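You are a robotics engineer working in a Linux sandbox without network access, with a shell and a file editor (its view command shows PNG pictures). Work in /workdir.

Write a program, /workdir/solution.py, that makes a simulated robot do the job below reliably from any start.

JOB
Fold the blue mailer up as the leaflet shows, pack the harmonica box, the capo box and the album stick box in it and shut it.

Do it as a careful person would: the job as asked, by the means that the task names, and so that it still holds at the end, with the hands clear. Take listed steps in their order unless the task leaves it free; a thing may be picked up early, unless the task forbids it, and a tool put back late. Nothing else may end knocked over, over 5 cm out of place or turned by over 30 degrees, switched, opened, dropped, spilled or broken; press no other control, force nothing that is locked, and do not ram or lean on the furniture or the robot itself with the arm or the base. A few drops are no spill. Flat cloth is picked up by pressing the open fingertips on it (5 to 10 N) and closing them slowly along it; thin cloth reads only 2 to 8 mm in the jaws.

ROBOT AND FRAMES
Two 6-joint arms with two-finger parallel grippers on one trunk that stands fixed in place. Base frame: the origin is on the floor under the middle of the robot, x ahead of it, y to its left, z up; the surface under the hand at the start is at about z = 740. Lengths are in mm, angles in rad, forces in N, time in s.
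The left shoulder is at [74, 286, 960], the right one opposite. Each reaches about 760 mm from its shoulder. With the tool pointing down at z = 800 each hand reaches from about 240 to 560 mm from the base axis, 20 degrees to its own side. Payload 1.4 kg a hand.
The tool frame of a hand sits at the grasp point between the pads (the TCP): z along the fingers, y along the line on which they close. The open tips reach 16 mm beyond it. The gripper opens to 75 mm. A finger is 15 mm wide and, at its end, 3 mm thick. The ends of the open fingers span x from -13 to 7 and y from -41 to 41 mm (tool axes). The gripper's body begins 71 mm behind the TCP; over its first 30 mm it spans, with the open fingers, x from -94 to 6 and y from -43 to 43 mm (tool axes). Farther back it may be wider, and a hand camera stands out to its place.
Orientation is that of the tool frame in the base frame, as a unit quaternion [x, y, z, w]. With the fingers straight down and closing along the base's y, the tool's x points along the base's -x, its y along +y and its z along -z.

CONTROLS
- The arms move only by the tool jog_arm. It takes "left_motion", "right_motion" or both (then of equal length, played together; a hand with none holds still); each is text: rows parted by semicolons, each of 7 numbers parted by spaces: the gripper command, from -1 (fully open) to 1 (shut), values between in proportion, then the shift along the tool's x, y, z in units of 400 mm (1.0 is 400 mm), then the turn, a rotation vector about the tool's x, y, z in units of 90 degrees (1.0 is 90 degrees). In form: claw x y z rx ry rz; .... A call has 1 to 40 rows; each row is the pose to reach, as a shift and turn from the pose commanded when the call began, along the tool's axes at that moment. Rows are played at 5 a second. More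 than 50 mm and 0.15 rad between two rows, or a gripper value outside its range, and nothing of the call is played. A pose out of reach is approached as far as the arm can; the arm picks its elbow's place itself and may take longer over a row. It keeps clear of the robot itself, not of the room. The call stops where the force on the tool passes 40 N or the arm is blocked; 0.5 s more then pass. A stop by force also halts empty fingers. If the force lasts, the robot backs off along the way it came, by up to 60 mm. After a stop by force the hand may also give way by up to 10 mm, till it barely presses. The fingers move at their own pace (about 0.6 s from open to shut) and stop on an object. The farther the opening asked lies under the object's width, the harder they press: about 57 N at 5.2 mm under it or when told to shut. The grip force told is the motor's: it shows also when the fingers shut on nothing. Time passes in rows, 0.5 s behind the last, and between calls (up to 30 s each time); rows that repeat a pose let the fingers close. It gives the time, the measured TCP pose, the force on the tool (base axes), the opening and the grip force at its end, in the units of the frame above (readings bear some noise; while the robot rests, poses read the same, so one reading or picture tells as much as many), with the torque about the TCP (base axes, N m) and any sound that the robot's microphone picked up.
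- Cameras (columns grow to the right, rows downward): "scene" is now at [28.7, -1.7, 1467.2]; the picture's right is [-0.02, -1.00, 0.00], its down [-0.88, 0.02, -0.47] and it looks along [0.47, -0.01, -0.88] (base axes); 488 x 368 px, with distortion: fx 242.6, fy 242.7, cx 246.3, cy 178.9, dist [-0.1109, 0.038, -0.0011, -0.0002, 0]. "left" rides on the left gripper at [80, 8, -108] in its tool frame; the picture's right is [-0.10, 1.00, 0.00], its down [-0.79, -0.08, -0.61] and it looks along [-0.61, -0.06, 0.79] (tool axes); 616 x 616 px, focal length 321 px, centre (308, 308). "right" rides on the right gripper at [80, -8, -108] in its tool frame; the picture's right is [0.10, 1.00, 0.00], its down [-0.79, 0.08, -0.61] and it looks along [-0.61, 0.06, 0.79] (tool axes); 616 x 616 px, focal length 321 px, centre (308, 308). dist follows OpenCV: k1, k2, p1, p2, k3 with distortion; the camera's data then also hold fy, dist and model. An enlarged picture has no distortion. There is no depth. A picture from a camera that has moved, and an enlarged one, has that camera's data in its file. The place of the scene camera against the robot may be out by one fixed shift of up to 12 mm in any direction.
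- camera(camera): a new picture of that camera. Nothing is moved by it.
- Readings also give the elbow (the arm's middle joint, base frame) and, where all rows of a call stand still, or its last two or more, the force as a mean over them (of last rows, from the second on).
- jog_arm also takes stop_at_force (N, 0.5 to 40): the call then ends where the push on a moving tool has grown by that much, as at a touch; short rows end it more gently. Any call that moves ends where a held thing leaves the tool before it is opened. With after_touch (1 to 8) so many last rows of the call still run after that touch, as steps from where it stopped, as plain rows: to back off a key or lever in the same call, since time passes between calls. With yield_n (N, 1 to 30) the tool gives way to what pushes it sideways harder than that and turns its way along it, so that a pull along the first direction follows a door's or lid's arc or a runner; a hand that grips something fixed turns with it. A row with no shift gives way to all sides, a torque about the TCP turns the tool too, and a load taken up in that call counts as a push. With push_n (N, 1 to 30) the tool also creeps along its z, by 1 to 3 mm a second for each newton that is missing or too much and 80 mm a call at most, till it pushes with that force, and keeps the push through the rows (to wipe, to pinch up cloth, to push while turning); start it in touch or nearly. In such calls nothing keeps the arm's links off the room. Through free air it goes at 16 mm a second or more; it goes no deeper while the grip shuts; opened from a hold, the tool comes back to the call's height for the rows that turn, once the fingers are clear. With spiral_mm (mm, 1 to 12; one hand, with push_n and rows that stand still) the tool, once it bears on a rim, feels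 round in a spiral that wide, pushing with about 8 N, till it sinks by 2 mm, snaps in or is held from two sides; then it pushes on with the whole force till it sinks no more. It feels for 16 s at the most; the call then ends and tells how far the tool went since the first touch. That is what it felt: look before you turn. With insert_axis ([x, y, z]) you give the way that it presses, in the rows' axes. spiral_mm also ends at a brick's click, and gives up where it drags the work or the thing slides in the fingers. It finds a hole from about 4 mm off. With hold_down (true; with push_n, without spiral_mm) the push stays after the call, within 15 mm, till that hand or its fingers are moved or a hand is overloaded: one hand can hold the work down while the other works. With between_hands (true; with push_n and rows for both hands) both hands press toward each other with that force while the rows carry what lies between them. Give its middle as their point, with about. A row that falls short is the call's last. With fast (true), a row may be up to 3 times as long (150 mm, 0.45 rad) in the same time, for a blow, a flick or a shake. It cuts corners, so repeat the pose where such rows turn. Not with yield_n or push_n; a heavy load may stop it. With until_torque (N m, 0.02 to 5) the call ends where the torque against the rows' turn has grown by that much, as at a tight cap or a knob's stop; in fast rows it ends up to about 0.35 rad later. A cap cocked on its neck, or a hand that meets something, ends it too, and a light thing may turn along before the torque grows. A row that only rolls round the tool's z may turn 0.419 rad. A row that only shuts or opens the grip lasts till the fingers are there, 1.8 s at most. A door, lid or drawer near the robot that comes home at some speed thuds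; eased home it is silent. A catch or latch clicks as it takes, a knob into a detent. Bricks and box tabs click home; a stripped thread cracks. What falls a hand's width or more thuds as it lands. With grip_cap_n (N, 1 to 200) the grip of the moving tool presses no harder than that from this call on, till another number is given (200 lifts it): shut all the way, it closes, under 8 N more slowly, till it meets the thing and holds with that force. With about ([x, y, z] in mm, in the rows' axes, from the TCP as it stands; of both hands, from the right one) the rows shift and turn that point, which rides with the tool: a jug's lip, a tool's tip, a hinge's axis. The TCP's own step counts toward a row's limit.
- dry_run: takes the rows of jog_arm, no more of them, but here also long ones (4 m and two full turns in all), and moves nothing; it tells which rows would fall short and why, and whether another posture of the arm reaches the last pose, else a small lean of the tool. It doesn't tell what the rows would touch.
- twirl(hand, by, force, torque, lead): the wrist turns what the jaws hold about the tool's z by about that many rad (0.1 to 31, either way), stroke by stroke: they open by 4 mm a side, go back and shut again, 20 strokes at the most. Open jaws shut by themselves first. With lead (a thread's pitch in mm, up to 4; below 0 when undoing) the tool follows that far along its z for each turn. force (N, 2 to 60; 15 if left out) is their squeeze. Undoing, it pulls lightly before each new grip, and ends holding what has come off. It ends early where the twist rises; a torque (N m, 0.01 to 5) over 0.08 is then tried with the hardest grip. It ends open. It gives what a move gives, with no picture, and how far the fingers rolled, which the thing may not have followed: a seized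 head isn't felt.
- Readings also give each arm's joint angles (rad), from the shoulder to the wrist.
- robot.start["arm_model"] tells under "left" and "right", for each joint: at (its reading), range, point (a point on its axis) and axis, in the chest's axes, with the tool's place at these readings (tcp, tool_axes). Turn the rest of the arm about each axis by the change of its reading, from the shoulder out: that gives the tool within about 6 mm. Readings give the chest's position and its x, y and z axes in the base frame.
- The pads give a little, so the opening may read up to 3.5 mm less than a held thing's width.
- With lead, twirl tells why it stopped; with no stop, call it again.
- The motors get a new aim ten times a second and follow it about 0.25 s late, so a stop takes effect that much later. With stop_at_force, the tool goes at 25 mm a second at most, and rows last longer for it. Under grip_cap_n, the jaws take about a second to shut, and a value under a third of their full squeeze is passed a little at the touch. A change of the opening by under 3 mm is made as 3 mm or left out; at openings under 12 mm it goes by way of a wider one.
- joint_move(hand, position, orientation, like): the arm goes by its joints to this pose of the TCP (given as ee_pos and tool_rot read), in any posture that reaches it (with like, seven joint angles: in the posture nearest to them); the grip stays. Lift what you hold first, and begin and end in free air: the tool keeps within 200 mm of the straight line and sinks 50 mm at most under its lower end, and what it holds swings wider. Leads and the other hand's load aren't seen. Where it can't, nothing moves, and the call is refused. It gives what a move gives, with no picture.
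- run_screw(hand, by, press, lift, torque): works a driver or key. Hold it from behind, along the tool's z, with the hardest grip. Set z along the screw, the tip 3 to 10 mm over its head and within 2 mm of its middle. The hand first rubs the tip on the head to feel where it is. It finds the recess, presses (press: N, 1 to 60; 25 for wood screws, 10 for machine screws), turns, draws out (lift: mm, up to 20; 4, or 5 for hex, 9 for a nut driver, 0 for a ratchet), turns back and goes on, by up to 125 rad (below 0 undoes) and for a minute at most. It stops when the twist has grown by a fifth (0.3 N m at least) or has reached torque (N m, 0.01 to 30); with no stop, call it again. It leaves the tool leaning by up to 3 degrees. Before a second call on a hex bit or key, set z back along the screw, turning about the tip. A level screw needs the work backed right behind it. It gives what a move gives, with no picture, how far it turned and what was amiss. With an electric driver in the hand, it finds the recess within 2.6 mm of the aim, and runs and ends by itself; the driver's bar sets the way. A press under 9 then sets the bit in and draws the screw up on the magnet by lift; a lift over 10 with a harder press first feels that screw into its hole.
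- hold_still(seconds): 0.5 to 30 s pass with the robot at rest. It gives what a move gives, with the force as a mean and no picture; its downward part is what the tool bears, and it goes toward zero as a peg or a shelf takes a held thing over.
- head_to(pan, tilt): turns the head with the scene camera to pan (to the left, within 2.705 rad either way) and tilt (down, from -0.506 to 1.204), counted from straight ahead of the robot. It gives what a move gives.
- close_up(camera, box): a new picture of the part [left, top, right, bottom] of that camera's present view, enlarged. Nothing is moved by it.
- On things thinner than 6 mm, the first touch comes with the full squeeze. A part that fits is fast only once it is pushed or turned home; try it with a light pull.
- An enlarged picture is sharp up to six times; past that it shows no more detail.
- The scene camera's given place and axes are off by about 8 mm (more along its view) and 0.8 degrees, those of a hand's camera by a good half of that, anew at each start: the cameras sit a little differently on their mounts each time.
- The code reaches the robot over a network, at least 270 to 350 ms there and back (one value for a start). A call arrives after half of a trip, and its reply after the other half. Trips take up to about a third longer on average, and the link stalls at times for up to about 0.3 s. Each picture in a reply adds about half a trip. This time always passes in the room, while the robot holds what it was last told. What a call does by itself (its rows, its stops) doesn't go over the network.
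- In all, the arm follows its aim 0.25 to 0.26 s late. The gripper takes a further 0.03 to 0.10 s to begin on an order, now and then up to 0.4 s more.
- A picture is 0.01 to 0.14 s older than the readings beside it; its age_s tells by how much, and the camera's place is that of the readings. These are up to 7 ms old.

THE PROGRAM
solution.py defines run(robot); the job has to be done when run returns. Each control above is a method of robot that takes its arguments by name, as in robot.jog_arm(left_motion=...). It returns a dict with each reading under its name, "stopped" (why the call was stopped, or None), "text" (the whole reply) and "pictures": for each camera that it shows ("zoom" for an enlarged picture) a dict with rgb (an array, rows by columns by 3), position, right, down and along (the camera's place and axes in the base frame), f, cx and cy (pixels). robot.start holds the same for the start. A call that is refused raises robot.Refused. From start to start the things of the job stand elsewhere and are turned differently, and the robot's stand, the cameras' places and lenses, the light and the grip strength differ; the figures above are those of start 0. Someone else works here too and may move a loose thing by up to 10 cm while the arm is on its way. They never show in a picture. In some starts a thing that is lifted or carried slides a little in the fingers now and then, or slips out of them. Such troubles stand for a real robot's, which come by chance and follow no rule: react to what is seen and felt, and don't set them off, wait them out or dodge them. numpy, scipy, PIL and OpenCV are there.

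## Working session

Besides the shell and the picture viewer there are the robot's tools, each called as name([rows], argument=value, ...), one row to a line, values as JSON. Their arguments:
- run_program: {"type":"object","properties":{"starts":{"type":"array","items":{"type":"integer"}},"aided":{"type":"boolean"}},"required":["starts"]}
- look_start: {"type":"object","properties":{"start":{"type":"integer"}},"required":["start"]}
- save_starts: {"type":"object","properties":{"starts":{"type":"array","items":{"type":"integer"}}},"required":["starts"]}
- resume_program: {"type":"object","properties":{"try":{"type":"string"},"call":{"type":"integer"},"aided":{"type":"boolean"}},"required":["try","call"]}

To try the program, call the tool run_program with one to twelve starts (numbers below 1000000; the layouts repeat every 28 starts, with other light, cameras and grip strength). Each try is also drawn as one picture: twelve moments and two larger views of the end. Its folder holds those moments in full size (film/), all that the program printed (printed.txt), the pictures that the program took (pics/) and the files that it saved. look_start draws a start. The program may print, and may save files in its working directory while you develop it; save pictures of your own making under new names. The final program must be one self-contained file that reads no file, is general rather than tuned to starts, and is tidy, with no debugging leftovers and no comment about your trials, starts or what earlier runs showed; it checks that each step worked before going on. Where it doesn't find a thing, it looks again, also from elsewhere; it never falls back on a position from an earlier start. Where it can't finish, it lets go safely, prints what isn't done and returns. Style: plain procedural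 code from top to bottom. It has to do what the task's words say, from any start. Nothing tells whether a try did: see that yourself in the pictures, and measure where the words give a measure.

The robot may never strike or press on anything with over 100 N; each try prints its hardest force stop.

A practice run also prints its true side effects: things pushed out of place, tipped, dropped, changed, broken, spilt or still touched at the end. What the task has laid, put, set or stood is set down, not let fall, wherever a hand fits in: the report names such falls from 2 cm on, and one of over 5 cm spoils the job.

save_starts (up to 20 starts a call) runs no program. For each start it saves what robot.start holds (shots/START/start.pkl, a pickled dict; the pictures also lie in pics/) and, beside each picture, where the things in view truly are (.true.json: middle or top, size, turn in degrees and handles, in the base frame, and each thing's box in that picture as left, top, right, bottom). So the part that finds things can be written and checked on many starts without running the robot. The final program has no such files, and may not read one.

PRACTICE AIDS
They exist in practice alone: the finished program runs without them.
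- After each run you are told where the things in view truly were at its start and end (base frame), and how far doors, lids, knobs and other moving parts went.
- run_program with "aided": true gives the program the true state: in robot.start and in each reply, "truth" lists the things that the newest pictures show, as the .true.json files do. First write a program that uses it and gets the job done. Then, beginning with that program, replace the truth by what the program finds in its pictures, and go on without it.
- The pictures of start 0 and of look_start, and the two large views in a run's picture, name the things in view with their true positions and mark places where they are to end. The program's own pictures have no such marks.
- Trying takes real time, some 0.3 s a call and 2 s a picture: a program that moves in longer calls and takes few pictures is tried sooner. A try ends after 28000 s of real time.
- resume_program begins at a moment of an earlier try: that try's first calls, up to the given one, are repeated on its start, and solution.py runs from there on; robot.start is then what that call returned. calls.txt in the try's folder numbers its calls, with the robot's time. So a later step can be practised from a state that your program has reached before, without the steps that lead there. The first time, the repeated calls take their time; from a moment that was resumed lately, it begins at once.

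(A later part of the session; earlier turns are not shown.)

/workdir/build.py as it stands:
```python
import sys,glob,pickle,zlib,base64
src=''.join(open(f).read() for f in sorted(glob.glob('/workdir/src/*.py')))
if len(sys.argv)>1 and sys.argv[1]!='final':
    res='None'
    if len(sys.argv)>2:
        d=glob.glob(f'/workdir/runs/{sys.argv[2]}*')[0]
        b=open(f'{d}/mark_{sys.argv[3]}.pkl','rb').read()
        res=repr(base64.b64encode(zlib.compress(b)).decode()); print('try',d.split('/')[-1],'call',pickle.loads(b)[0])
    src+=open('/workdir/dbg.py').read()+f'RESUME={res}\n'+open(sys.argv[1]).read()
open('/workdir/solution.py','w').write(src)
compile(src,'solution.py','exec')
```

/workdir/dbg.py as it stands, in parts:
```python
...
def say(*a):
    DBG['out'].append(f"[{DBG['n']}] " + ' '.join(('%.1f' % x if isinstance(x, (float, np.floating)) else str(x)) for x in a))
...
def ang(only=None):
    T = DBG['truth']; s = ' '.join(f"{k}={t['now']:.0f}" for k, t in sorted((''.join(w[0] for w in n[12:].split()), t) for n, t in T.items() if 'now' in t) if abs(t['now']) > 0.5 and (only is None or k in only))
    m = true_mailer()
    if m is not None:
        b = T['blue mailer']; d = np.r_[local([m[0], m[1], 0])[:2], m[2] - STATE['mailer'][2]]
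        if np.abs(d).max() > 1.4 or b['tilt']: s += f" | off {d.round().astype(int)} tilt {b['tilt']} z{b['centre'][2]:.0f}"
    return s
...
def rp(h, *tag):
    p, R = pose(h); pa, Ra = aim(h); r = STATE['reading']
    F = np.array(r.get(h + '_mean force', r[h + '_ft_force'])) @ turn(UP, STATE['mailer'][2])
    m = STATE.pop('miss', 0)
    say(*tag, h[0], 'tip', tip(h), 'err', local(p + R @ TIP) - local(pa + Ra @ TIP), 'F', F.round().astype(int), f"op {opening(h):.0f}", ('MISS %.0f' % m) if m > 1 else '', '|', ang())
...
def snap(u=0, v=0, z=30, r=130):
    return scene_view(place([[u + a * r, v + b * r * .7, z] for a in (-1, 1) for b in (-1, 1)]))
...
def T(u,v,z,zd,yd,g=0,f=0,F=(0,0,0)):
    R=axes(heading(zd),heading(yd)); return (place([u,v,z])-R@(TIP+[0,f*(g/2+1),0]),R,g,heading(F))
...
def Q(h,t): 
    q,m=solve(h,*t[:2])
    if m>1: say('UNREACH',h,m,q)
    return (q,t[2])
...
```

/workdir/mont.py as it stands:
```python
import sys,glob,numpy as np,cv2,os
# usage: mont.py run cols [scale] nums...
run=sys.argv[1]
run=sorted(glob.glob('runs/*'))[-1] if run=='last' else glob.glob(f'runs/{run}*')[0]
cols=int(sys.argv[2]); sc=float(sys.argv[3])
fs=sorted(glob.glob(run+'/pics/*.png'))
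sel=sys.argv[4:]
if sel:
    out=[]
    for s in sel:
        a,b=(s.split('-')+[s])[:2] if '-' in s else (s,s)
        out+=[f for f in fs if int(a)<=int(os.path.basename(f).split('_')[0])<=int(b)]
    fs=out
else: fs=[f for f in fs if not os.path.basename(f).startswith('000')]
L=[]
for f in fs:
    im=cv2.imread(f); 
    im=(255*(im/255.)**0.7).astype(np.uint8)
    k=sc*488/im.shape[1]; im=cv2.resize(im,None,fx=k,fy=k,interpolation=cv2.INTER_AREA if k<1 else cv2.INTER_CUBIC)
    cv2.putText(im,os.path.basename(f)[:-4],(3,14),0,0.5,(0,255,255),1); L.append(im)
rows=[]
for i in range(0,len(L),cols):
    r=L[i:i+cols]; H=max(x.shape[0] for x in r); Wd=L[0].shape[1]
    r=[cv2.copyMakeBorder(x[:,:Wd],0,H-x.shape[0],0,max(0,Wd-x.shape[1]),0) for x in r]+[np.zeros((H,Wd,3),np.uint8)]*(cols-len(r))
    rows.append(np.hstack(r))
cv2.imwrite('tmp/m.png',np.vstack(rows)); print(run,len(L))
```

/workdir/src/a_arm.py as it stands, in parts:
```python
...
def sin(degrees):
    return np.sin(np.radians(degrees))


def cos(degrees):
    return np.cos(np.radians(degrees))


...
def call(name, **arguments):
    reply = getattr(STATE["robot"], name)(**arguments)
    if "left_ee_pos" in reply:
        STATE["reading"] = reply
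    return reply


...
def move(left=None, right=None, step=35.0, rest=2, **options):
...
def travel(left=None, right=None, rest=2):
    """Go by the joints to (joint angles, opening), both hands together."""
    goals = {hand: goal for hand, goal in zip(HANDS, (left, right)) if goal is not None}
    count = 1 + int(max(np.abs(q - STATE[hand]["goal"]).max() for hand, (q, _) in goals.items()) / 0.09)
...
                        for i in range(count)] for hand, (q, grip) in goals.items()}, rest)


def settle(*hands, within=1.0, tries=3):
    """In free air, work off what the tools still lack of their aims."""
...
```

```bash
cd /workdir; cat $(ls -d runs/* | tail -1)/out.txt | sed 's/ err \[[^]]*\]//'; python3 mont.py last 3 0.8
```

```text
[46] r tip [42.5 -3.   0.9] F [ 3 -1 18] op 0  | 
[50] l tip [-241.6   -2.8   35.5] F [ 1 -2  1] op 0  | 
[51] l tip [-197.8   -2.    34. ] F [-1  2 -1] op 0  | 
[53] 50 l tip [-144.4   -0.5   47.2] F [-1  2 -1] op 0  | 
[54] back l tip [-161.     0.4   22.8] F [ 1 -2  1] op 0  | 
[55] 
[56] 70 l tip [-125.8   -1.    58. ] F [-1  1  0] op 0  | 
[57] back l tip [-159.6   -0.5   26.9] F [ 1 -1  1] op 0  | 
[58] 
[59] 90 l tip [-104.1   -0.2   62.1] F [-1  2 -1] op 0  | 
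[61] back l tip [-147.4    0.3   46. ] F [ 1 -1  0] op 0  | 
[62] 
[63] 110 l tip [-83.3   0.7  59. ] F [-1  2 -1] op 0  | 
[64] back l tip [-130.1    0.2   56.6] F [ 1 -1  1] op 0  | 
[65] 
[66] 130 l tip [-63.5  -1.2  47.9] F [0 0 1] op 0  | 
[68] back l tip [-110.6    0.    61.9] F [ 0  0 -1] op 0  | 
[69] 
[70] 
[72] 
[77] l tip [ -42.4 -123.8   28.1] F [0 0 1] op 0  | fw=1
[78]   >> left hand out of reach, approached as far as the arm can: row 2 (row 2: the arm would meet the robot's body; short by 7.0 mm and 0.087 rad)
[79] 50 l tip [ -42.3 -122.    26.8] F [0 1 0] op 0  | fw=1
[80]   >> left hand out of reach, approached as far as the arm can: row 1 (row 1: the arm would meet the robot's body; short by 7.0 mm and 0.052 rad)
[81] back l tip [ -40.9 -121.4   26. ] F [ 0  0 -1] op 0  | fw=1
[82] fw=1
[83] 70 l tip [-43.  -78.8  56. ] F [ 0  0 -1] op 0  | fw=1
[84]   >> left hand out of reach, approached as far as the arm can: row 4 (row 4: the arm would meet the robot's body; short by 6.0 mm and 0.0 rad)
[85] back l tip [ -43.3 -101.    33.1] F [-1  1  0] op 0  | fw=1
[86] fw=1
[87] 90 l tip [-38.5 -58.8  61.1] F [0 0 0] op 0  | fw=1
[89] back l tip [ -42.2 -100.5   39.4] F [-1  0  1] op 0  | fw=1
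[90] fw=1
[91] 110 l tip [-40.5 -39.4  54.9] F [-1 -1  1] op 0  | fw=1
[92] back l tip [-40.9 -83.3  53.8] F [ 1  1 -1] op 0  | fw=1
[93] fw=1
[94] 130 l tip [-40.2 -22.6  45.1] F [-1 -1  1] op 0  | fw=1
[96] back l tip [-40.6 -64.6  59.6] F [ 1  1 -1] op 0  | fw=1
[97] fw=1
[98] 150 l tip [-40.9  -8.9  29.1] F [-1 -1  1] op 0  | fw=1
[99] back l tip [-40.8 -43.7  57. ] F [ 1  1 -1] op 0  | fw=1
[100] fw=1
[101]   >> left hand out of reach, approached as far as the arm can: row 3 (row 3: the arm would meet the robot's body; short by 18.0 mm and 0.017 rad)
[102] fw=1
[103] fw=1
runs/010_start0 6
```

View /workdir/tmp/m.png

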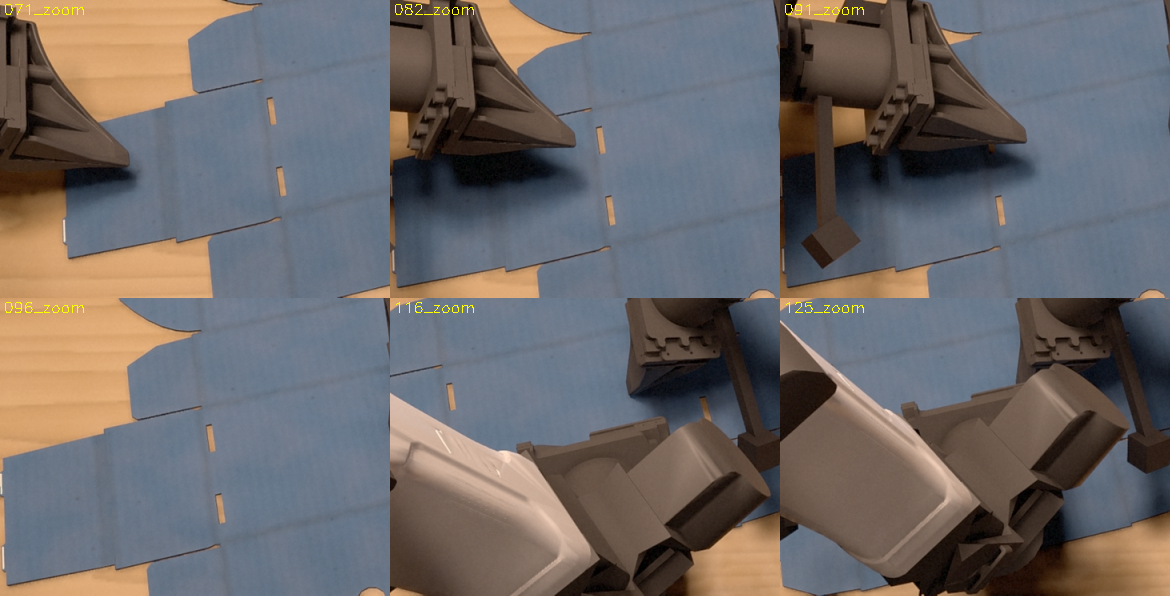

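```bash
cd /workdir; cat > e6.py <<'EOF'
def experiment():
    zr=[-0.6,0.3,-1]
    travel(right=Q('right',T(50,0,100,zr,[-1,0,0])),left=Q('left',T(-265,0,100,[0,0,-1],[-1,0,0])))
    move(right=T(50,0,10,zr,[-1,0,0])); settle('right'); move(right=[T(50,0,2,zr,[-1,0,0]),T(50,0,2,zr,[-1,0,0],F=(0,0,-14))]); rp('right')
    def L(r,a,tilt,F=(0,0,0),g=40): return T(-103.3-r*cos(a),0,1.4+r*sin(a),[sin(tilt),0,-cos(tilt)],[-1,0,0],g,1,F)
    move(left=L(162,8,15)); settle('left'); move(left=[L(160,0,15),L(160,-0.5,15,(0,0,-2)),L(150,-0.5,15,(2,0,-2)),L(150,-0.5,15,(6,0,-2))],step=4); rp('left')
    move(left=[L(150,3,15,(6,0,.5))],step=2); rp('left')
    move(left=[L(150,7,45,(4,0,.5))],step=2); rp('left')
    move(left=[L(135,7,50),L(125,15,50,g=0)],step=5); rp('left'); snap(-150,0,40,110)
    move(left=[L(100,25,55,g=0)],step=5); rp('left')
    for a in (50,70,90,110,130):
        move(left=[L(62,a-20,55,g=0),L(62,a,55,g=0)],step=6); rp('left',a)
        if a in(90,130): snap(-100,0,60,110)
        move(left=L(75,max(25,a-55),55,g=0),step=10); rp('left','back')
        call('hold_still',seconds=3); say(ang())
    move(left=[L(160,10,50,g=0),L(200,30,10,g=0)]); say(ang()); snap(-100,0,60,110)
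    call('hold_still',seconds=20); say(ang())
    # front wall
    def Fw(r,a,tilt,F=(0,0,0),g=40): return T(-40,-59-r*cos(a),1.4+r*sin(a),[0,sin(tilt),-cos(tilt)],[0,1,0],g,-1,F)
    move(left=T(-240,-100,200,[0,0,-1],[-1,0,0]))
    move(left=[Fw(170,70,10),Fw(85,15,15)]); settle('left'); move(left=[Fw(82,0,15),Fw(82,-1,15,(0,0,-2)),Fw(73,-1,15,(0,2,-2)),Fw(73,-1,15,(0,6,-2))],step=4); rp('left')
    move(left=[Fw(73,6,15,(0,6,.5))],step=2); rp('left')
    move(left=[Fw(73,20,25,(0,4,.5))],step=2); rp('left')
    move(left=[Fw(65,25,32),Fw(60,35,32,g=0)],step=4); rp('left')
    for a in (50,70,90,110,130,150):
        move(left=[Fw(58,a-15,32,g=0),Fw(58,a,32,g=0)],step=6); rp('left',a)
        move(left=Fw(62,max(20,a-55),32,g=0),step=10); rp('left','back')
        call('hold_still',seconds=3); say(ang())
    move(left=Fw(100,40,20,g=0)); say(ang())
    call('hold_still',seconds=30); say(ang())
EOF
python3 build.py e6.py 007 cal
```

```text
try 007_start0 call 41
```

resume_program(try="007_start0", call=41, aided=true)

```text
start 0: the program ran to its end; ended at 322 s after 63 calls; force stops 0; side effects: band mailer is still touched; picture: runs/011_start0/film.png
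truly, at the start (base frame, mm): blue mailer middle [405.0, 129.0, 741.0], turned -77.0 degrees; harmonica box middle [435.0, -346.0, 756.0], turned 162.0 degrees; blue mailer inside top [409.0, 130.0, 743.0], turned -77.0 degrees; capo box middle [457.0, -277.0, 756.0], turned 162.0 degrees; album stick box middle [479.0, -209.0, 756.0], turned 162.0 degrees; blue mailer front wall middle [312.0, 107.0, 741.0], turned to 0.0 degrees (shut 90.0, open 0.0); blue mailer right front ear middle [342.0, -15.0, 741.0], turned to -0.0 degrees (shut 90.0, open 0.0); order board middle [457.0, -277.0, 744.0], turned 162.0 degrees; blue mailer right inner wall middle [455.0, -84.0, 741.0], turned to 0.0 degrees (shut 90.0, open 0.0); blue mailer right wall top middle [446.0, -46.0, 741.0], turned to 0.0 degrees (shut 90.0, open 0.0); blue mailer left front ear middle [284.0, 231.0, 741.0], turned to -0.0 degrees (shut 90.0, open 0.0); blue mailer right outer wall middle [437.0, -7.0, 741.0], turned to -0.0 degrees (shut 90.0, open 0.0); blue mailer left outer wall middle [373.0, 265.0, 741.0], turned to -0.0 degrees (shut 90.0, open 0.0); blue mailer back wall middle [498.0, 151.0, 741.0], turned to -0.0 degrees (shut 90.0, open 0.0); blue mailer right back ear middle [525.0, 28.0, 741.0], turned to 0.0 degrees (shut 90.0, open 0.0); blue mailer left wall top middle [364.0, 304.0, 741.0], turned to 0.0 degrees (shut 90.0, open 0.0)
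truly, at the end (base frame, mm): blue mailer middle [406.0, 130.0, 741.0], turned -77.0 degrees; blue mailer inside top [410.0, 131.0, 743.0], turned -77.0 degrees; album stick box middle [479.0, -209.0, 756.0], turned 162.0 degrees; blue mailer right outer wall middle [437.0, -7.0, 742.0], turned to 0.0 degrees (shut 90.0, open 0.0); blue mailer front wall middle [313.0, 108.0, 742.0], turned to 0.7 degrees (shut 90.0, open 0.0); blue mailer right front ear middle [342.0, -15.0, 742.0], turned to -0.0 degrees (shut 90.0, open 0.0); blue mailer back wall middle [499.0, 151.0, 741.0], turned to -0.0 degrees (shut 90.0, open 0.0); blue mailer right back ear middle [526.0, 28.0, 742.0], turned to 0.0 degrees (shut 90.0, open 0.0); blue mailer right wall top middle [446.0, -46.0, 742.0], turned to -0.0 degrees (shut 90.0, open 0.0); blue mailer left front ear middle [286.0, 232.0, 742.0], turned to -0.0 degrees (shut 90.0, open 0.0); blue mailer right inner wall middle [455.0, -84.0, 742.0], turned to -0.0 degrees (shut 90.0, open 0.0); blue mailer left outer wall middle [375.0, 266.0, 741.0], turned to -0.0 degrees (shut 90.0, open 0.0); blue mailer lid middle [591.0, 172.0, 741.0], turned to -0.0 degrees (shut 90.0, open 0.0); blue mailer right lid wing middle [617.0, 56.0, 741.0], turned to 0.0 degrees (shut 90.0, open 0.0); blue mailer left back ear middle [469.0, 274.0, 742.0], turned to 0.0 degrees (shut 90.0, open 0.0); blue mailer left wall top middle [366.0, 305.0, 742.0], turned to 0.7 degrees (shut 90.0, open 0.0)
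truly, parts that move: blue mailer front wall turns from 90 (shut) to 0 (open) degrees: 0 at the start, 0 to 0.7 on the way, 0.7 at the end; blue mailer right front ear turns from 90 (shut) to 0 (open) degrees: -0 at the start, -0 to -0 on the way, -0 at the end; blue mailer right inner wall turns from 90 (shut) to 0 (open) degrees: 0 at the start, 0 to 0 on the way, -0 at the end; blue mailer right wall top turns from 90 (shut) to 0 (open) degrees: 0 at the start, 0 to 0 on the way, -0 at the end; blue mailer left front ear turns from 90 (shut) to 0 (open) degrees: -0 at the start, -0 to -0 on the way, -0 at the end; blue mailer right outer wall turns from 90 (shut) to 0 (open) degrees: -0 at the start, -0 to -0 on the way, 0 at the end; blue mailer left outer wall turns from 90 (shut) to 0 (open) degrees: -0 at the start, -0 to 1.7 on the way, -0 at the end; blue mailer back wall turns from 90 (shut) to 0 (open) degrees: -0 at the start, -0 to -0 on the way, -0 at the end
```

```bash
cd /workdir; cat $(ls -d runs/* | tail -1)/out.txt | sed 's/ err \[[^]]*\]//'; python3 mont.py last 4 0.7
```

```text
[47] r tip [52.5 -3.6  0.5] F [ 1 -1 18] op 0  | 
[50] l tip [-233.7   -0.7    6.4] F [-6  1  2] op 40  | 
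[51] l tip [-233.1   -1.8   14.7] F [-5  0 -1] op 40  | liw=1 low=2 lwt=1
[52] l tip [-228.4   -1.9   40.6] F [ 0 -1  1] op 40  | liw=1 lwt=1
[53] l tip [-224.4   -0.1   36. ] F [0 0 0] op 0  | liw=1 lwt=1
[55] l tip [-194.5   -1.7   42.9] F [-1  2 -1] op 0  | liw=1 lwt=1
[56] 50 l tip [-143.8   -0.4   48.5] F [-1  2 -1] op 0  | liw=1 lwt=1
[57] back l tip [-170.6    1.    34.2] F [ 1 -2  0] op 0  | liw=1 lwt=1
[58] liw=1 lwt=1
[59] 70 l tip [-125.1   -0.7   59.8] F [-1  2 -1] op 0  | liw=1 lwt=1
[60] back l tip [-169.9    0.2   33.9] F [ 1 -1  0] op 0  | liw=1 lwt=1
[61] liw=1 lwt=1
[62] 90 l tip [-104.5   -0.5   63.2] F [-1  1 -1] op 0  | liw=1 lwt=1
[64] back l tip [-164.5    0.8   45.4] F [ 1 -1  1] op 0  | liw=1 lwt=1
[65] liw=1 lwt=1
[66] 110 l tip [-83.2  -0.9  58.3] F [ 0  1 -1] op 0  | liw=1 lwt=1
[67] back l tip [-145.6    0.3   64. ] F [ 1 -2  0] op 0  | liw=1 lwt=1
[68] liw=1 lwt=1
[69] 130 l tip [-63.2  -0.9  48.8] F [0 0 1] op 0  | liw=1 lwt=1
[71] back l tip [-122.8    1.3   75.4] F [ 0  0 -1] op 0  | liw=1 lwt=1
[72] liw=1 lwt=1
[73] liw=1 lwt=1
[75] liw=1 lwt=1
[81] l tip [ -41.3 -111.7    5.3] F [-2 -5  3] op 40  | lwt=1
[82] l tip [-29.3 -88.5  26. ] F [ 0 -1 -1] op 40  | fw=1 lwt=1
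[83] l tip [-35.4 -93.4  43.5] F [ 1  1 -1] op 40  | fw=1 lwt=1
[84] l tip [ -42.3 -107.6   34.5] F [0 0 1] op 0  | fw=1 lwt=1
[85] 50 l tip [-38.2 -95.2  47.3] F [ 0  0 -1] op 0  | fw=1 lwt=1
[86] back l tip [ -43.  -116.8   20.6] F [0 0 0] op 0  | fw=1 lwt=1
[87] fw=1 lwt=1
[88] 70 l tip [-38.7 -77.3  57.5] F [ 0  0 -1] op 0  | fw=1 lwt=1
[89] back l tip [ -43.1 -117.1   20.8] F [0 0 1] op 0  | fw=1 lwt=1
[90] fw=1 lwt=1
[91] 90 l tip [-40.6 -58.8  58.8] F [-1 -1  1] op 0  | fw=1 lwt=1
[92] back l tip [ -42.4 -109.9   35.7] F [0 0 1] op 0  | fw=1 lwt=1
[93] fw=1 lwt=1
[94] 110 l tip [-41.2 -38.7  55.2] F [-2 -1  1] op 0  | fw=1 lwt=1
[95] back l tip [-41.6 -93.1  52.8] F [ 1  1 -1] op 0  | fw=1 lwt=1
[96] fw=1 lwt=1
[97] 130 l tip [-39.7 -20.4  45.2] F [-1 -1  1] op 0  | fw=1 lwt=1
[98] back l tip [-40.2 -73.7  62. ] F [ 1  1 -1] op 0  | fw=1 lwt=1
[99] fw=1 lwt=1
[100] 150 l tip [-40.1  -8.1  30.4] F [-1 -1  1] op 0  | fw=1 lwt=1
[101] back l tip [-39.7 -52.   64.8] F [1 1 0] op 0  | fw=1 lwt=1
[102] fw=1 lwt=1
[103] fw=1
[104] fw=1
runs/011_start0 4
```

View /workdir/tmp/m.png

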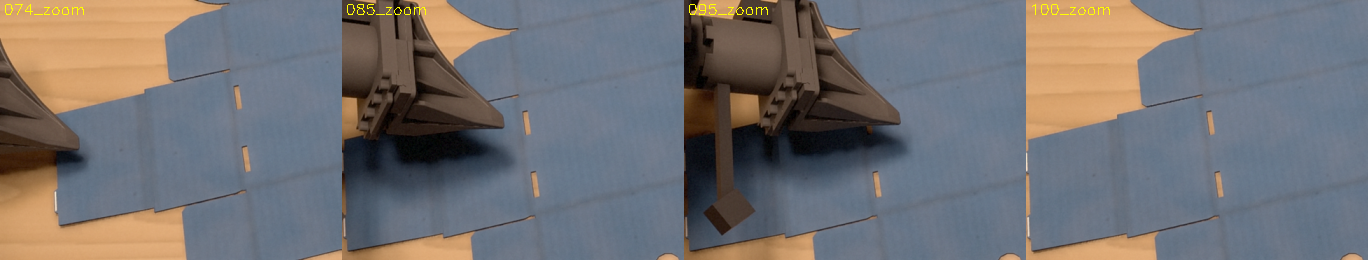

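```bash
cd /workdir && ls && cat src/a_arm.py
```

```text
build.py
dbg.py
e1.py
e2.py
e3.py
e4.py
e5.py
e6.py
geo.py
kin.py
lib0.py
mont.py
off.py
pics
rect.py
runs
shots
solution.py
src
start0
t.py
t2.py
tmp
vis0.py
"""Fold the blue mailer, pack the three boxes and shut it.

Lengths are in mm and angles in degrees unless a name says otherwise.  The mailer's
frame has its origin on the table under the middle of the floor panel, u to the
right along its long side, v toward its back wall and z up.
"""
import cv2
import numpy as np
from scipy.ndimage import map_coordinates
from scipy.optimize import least_squares
from scipy.spatial.transform import Rotation

TABLE = 740.0
HANDS = ("left", "right")
JOINTS = [0, 1, 3, 4, 5, 6]
OPEN = 75.0
TIP = np.array([1.0, 0.0, 16.0])
UP = np.array([0.0, 0.0, 1.0])
STIFFNESS = np.array([80.0, 80.0, 80.0, 12.0, 12.0, 12.0])  # N m per rad
STATE = {}


class Trouble(Exception):
    """A step of the job could not be done."""


# ---------------------------------------------------------------- geometry

def unit(v):
    v = np.asarray(v, float)
    return v / np.linalg.norm(v)


def spin(vector):
    """Rotation matrix of a rotation vector in radians."""
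    return cv2.Rodrigues(np.asarray(vector, float))[0]


def spin_of(matrix):
    """Rotation vector of a rotation matrix."""
    return Rotation.from_matrix(matrix).as_rotvec()


def turn(axis, degrees):
    return spin(unit(axis) * np.radians(degrees))


def sin(degrees):
    return np.sin(np.radians(degrees))


def cos(degrees):
    return np.cos(np.radians(degrees))


def axes(pointing, closing):
    """Tool axes with the fingers along `pointing` and the jaws closing along `closing`."""
    z = unit(pointing)
    y = unit(np.asarray(closing, float) - z * np.dot(closing, z))
    return np.column_stack([np.cross(y, z), y, z])


# ---------------------------------------------------------------- the arms

def call(name, **arguments):
    reply = getattr(STATE["robot"], name)(**arguments)
    if "left_ee_pos" in reply:
        STATE["reading"] = reply
    return reply


def joints(hand):
    return np.array(STATE["reading"][hand + "_joint angles"])[JOINTS]


def opening(hand):
    return STATE["reading"][hand + "_opening"]


def set_up_arm(hand, start):
    model = start["arm_model"][hand]
    chest = np.array(start["chest position"])
    axis = np.array(model["axis"])[JOINTS]
    arm = STATE[hand] = {
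        "at": np.array(model["at"])[JOINTS],
        "range": np.array(model["range"])[JOINTS],
        "point": np.array(model["point"])[JOINTS] + chest,
        "axis": axis / np.linalg.norm(axis, axis=1)[:, None],
        "tcp": np.array(model["tcp"]) + chest,
        "tool": Rotation.from_matrix(np.array(model["tool_axes"]).T).as_matrix(),
        "errors": np.zeros(18),
        "play": np.array([4, 19, 11, 13, 12, 10]) / 1000,
        "bias": np.zeros(6),
        "way": np.zeros(6),
        "grip": OPEN,
        "force": np.zeros(3),
        "lags": [],
    }
    arm["goal"] = joints(hand)
    arm["sent"] = joints(hand)


def chain(hand, q):
    """Tool pose, joint points and joint axes as the motors' readings give them."""
    arm = STATE[hand]
    rotation, shift, points, directions = np.eye(3), np.zeros(3), [], []
    for point, axis, angle in zip(arm["point"], arm["axis"], q - arm["at"]):
        points.append(rotation @ point + shift)
        directions.append(rotation @ axis)
        step = spin(axis * angle)
        shift = shift + rotation @ (point - step @ point)
        rotation = rotation @ step
    return rotation @ arm["tcp"] + shift, rotation @ arm["tool"], np.array(points), np.array(directions)


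def true_chain(hand, q, errors=None):
    """The same with the arm's calibrated joint offsets and mounting error."""
    errors = STATE[hand]["errors"] if errors is None else errors
    p, tool, points, directions = chain(hand, q + errors[:6])
    lean, foot = spin(errors[9:12]), points[0]
    return (lean @ (p - foot) + foot + errors[6:9], lean @ tool,
            (points - foot) @ lean.T + foot + errors[6:9], directions @ lean.T)


def pose(hand):
    """Where the tool is now."""
    return true_chain(hand, joints(hand))[:2]


def aim(hand):
    """Where the tool was last asked to be."""
    return true_chain(hand, STATE[hand]["goal"])[:2]


def solve(hand, p, tool, q=None, margin=0.04):
    """Joint angles for a tool pose, and by how many mm they miss it."""
    limits = STATE[hand]["range"]
    low, high = limits[:, 0] + margin, limits[:, 1] - margin
    if q is None:
        q = np.array([0.0, 0.7, 1.2, 0.8, 1.57, 0.0])
    for _ in range(40):
        at, now, points, directions = true_chain(hand, q)
        miss = np.r_[p - at, 100 * spin_of(tool @ now.T)]
        if np.linalg.norm(miss) < 0.05:
            break
        jacobian = np.vstack([np.cross(directions, at - points).T, 100 * directions.T])
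        step = np.linalg.solve(jacobian.T @ jacobian + 20 * np.eye(6), jacobian.T @ miss)
        free = ~(((q <= low) & (step < 0)) | ((q >= high) & (step > 0)))
        if not free.all():
            jacobian = jacobian * free
            step = np.linalg.solve(jacobian.T @ jacobian + 20 * np.eye(6), jacobian.T @ miss)
        if np.abs(step).max() < 1e-4:
            break
        q = np.clip(q + step * min(1, 0.4 / np.abs(step).max()), low, high)
    return q, np.linalg.norm(miss)


def swing(hand, q):
    """Go by the joints; this also tells the robot's own aim afresh."""
    arm = STATE[hand]
    p, tool = chain(hand, q)[:2]
    call("joint_move", hand=hand, position=p.tolist(),
         orientation=Rotation.from_matrix(tool).as_quat().tolist(), like=np.insert(q, 2, 0).tolist())
    arm.update(goal=q.copy(), sent=q.copy(), way=np.zeros(6), force=np.zeros(3))


def send(rows, **options):
    """Play rows of (joint angles, opening) for one hand or both; True if all were played."""
    count = len(next(iter(rows.values())))
    for first in range(0, count, 40):
        motions = {}
        for hand, part in rows.items():
            p0, tool0 = chain(hand, STATE[hand]["sent"])[:2]
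            lines = []
            for q, grip in part[first:first + 40]:
                p, tool = chain(hand, q)[:2]
                row = [1 - 2 * grip / OPEN, *(tool0.T @ (p - p0) / 400), *(spin_of(tool0.T @ tool) / (np.pi / 2))]
                lines.append(" ".join("%.5f" % x for x in row))
            motions[hand + "_motion"] = ";".join(lines)
            STATE[hand].update(sent=q, grip=grip)
        reply = call("jog_arm", **motions, **options)
        if reply["stopped"] or "out of reach" in reply["text"]:
            for hand in rows:
                swing(hand, joints(hand))
            return False
    return True


def strain(hand, q, force):
    """How far the joints' aims must lie beyond them for the fingertips to give this force."""
    if not force.any():
        return np.zeros(6)
    p, tool, points, directions = true_chain(hand, q)
    return np.cross(directions, p + tool @ TIP - points) @ force / 1000 / STIFFNESS


def play(paths, rest=2, **options):
    """Follow paths of (joint angles, opening, force), leading each joint by its friction play."""
    aims = {}
    for hand, path in paths.items():
        arm = STATE[hand]
        aims[hand] = [(arm["sent"], arm["grip"])]
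        for q, grip, force in path:
            way = np.clip(arm["way"] + (q - arm["goal"]) / 0.002, -1, 1)
            led = q + strain(hand, q, force) + way * arm["play"] + arm["bias"]
            aims[hand].append((np.clip(led, arm["range"][:, 0] + 0.01, arm["range"][:, 1] - 0.01), grip))
            arm.update(goal=q, way=way, force=force)
    rows = {hand: [] for hand in paths}
    for k in range(1, len(next(iter(aims.values())))):
        parts = 1
        for hand in paths:
            (p0, tool0), (p1, tool1) = (chain(hand, aims[hand][i][0])[:2] for i in (k - 1, k))
            need = max(np.linalg.norm(p1 - p0) / 46, np.linalg.norm(spin_of(tool0.T @ tool1)) / 0.14)
            parts = max(parts, int(np.ceil(need)))
        for hand in paths:
            (q0, _), (q1, grip) = aims[hand][k - 1:k + 1]
            rows[hand] += [(q0 + (q1 - q0) * (i + 1) / parts, grip) for i in range(parts)]
    return send({hand: part + part[-1:] * rest for hand, part in rows.items()}, **options)


def move(left=None, right=None, step=35.0, rest=2, **options):
    """Go in straight lines through waypoints (place, axes, opening, force); None keeps a value."""
    ways = {hand: way if isinstance(way, list) else [way]
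            for hand, way in zip(HANDS, (left, right)) if way is not None}
    last = {hand: (*aim(hand), STATE[hand]["grip"], STATE[hand]["force"]) for hand in ways}
    angles = {hand: STATE[hand]["goal"] for hand in ways}
    paths = {hand: [] for hand in ways}
    for k in range(max(len(way) for way in ways.values())):
        ahead, count = {}, 1
        for hand, way in ways.items():
            given = (*way[min(k, len(way) - 1)], None, None, None)
            ahead[hand] = [old if new is None else new for old, new in zip(last[hand], given)]
            shift = np.linalg.norm(ahead[hand][0] - last[hand][0])
            twist = np.linalg.norm(spin_of(last[hand][1].T @ ahead[hand][1]))
            press = np.linalg.norm(ahead[hand][3] - last[hand][3])
            count = max(count, int(np.ceil(max(shift / step, twist / 0.115, press / 4) - 0.02)))
        for hand in ways:
            (p0, tool0, _, force0), (p1, tool1, grip, force1) = last[hand], ahead[hand]
            twist = spin_of(tool0.T @ tool1)
            for share in np.arange(1, count + 1) / count:
                angles[hand], miss = solve(hand, p0 + (p1 - p0) * share, tool0 @ spin(twist * share), angles[hand])
                STATE["miss"] = max(STATE.get("miss", 0), miss)
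                paths[hand].append((angles[hand], min(grip, OPEN), force0 + (force1 - force0) * share))
        last = ahead
    return play(paths, rest, **options)


def travel(left=None, right=None, rest=2):
    """Go by the joints to (joint angles, opening), both hands together."""
    goals = {hand: goal for hand, goal in zip(HANDS, (left, right)) if goal is not None}
    count = 1 + int(max(np.abs(q - STATE[hand]["goal"]).max() for hand, (q, _) in goals.items()) / 0.09)
    return play({hand: [(STATE[hand]["goal"] + (q - STATE[hand]["goal"]) * (i + 1) / count, grip, np.zeros(3))
                        for i in range(count)] for hand, (q, grip) in goals.items()}, rest)


def settle(*hands, within=1.0, tries=3):
    """In free air, work off what the tools still lack of their aims."""
    for _ in range(tries):
        rows = {}
        for hand in hands:
            arm = STATE[hand]
            (p, tool), (p_aim, tool_aim) = pose(hand), aim(hand)
            if np.linalg.norm(p - p_aim) < within and np.linalg.norm(spin_of(tool.T @ tool_aim)) < 0.02 * within:
                continue
            lack = arm["goal"] - joints(hand)
            way = np.where(np.abs(lack) > 0.0012, np.sign(lack), arm["way"])
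            onward = way * arm["way"] > 0.5
            led = np.where(onward, arm["sent"] + lack * (np.abs(lack) > 0.0012),
                           arm["goal"] + 0.9 * way * arm["play"] + arm["bias"])
            arm["way"] = way
            rows[hand] = [(np.clip(led, arm["range"][:, 0] + 0.01, arm["range"][:, 1] - 0.01), arm["grip"])] * 2
        if not rows:
            return
        send(rows)


def note_lag(hand):
    """Learn the joints' friction play from where a free move has come to rest."""
    arm = STATE[hand]
    arm["lags"].append((arm["way"].copy(), arm["sent"] - joints(hand)))
    way, lag = (np.array(column) for column in zip(*arm["lags"]))
    for j in range(6):
        used = np.abs(way[:, j]) > 0.99
        rows = np.vstack([np.column_stack([way[used, j], np.ones(used.sum())]), [[0.5, 0], [0, 0.7]]])
        fit = np.linalg.lstsq(rows, np.r_[lag[used, j], 0.5 * arm["play"][j], 0], rcond=None)[0]
        arm["play"][j], arm["bias"][j] = np.clip(fit, [0, -0.012], [0.04, 0.012])


def park_angles(hand):
    return np.array([-0.65, 0.15, 1.6, 1.3, 1.57, -0.5])
```

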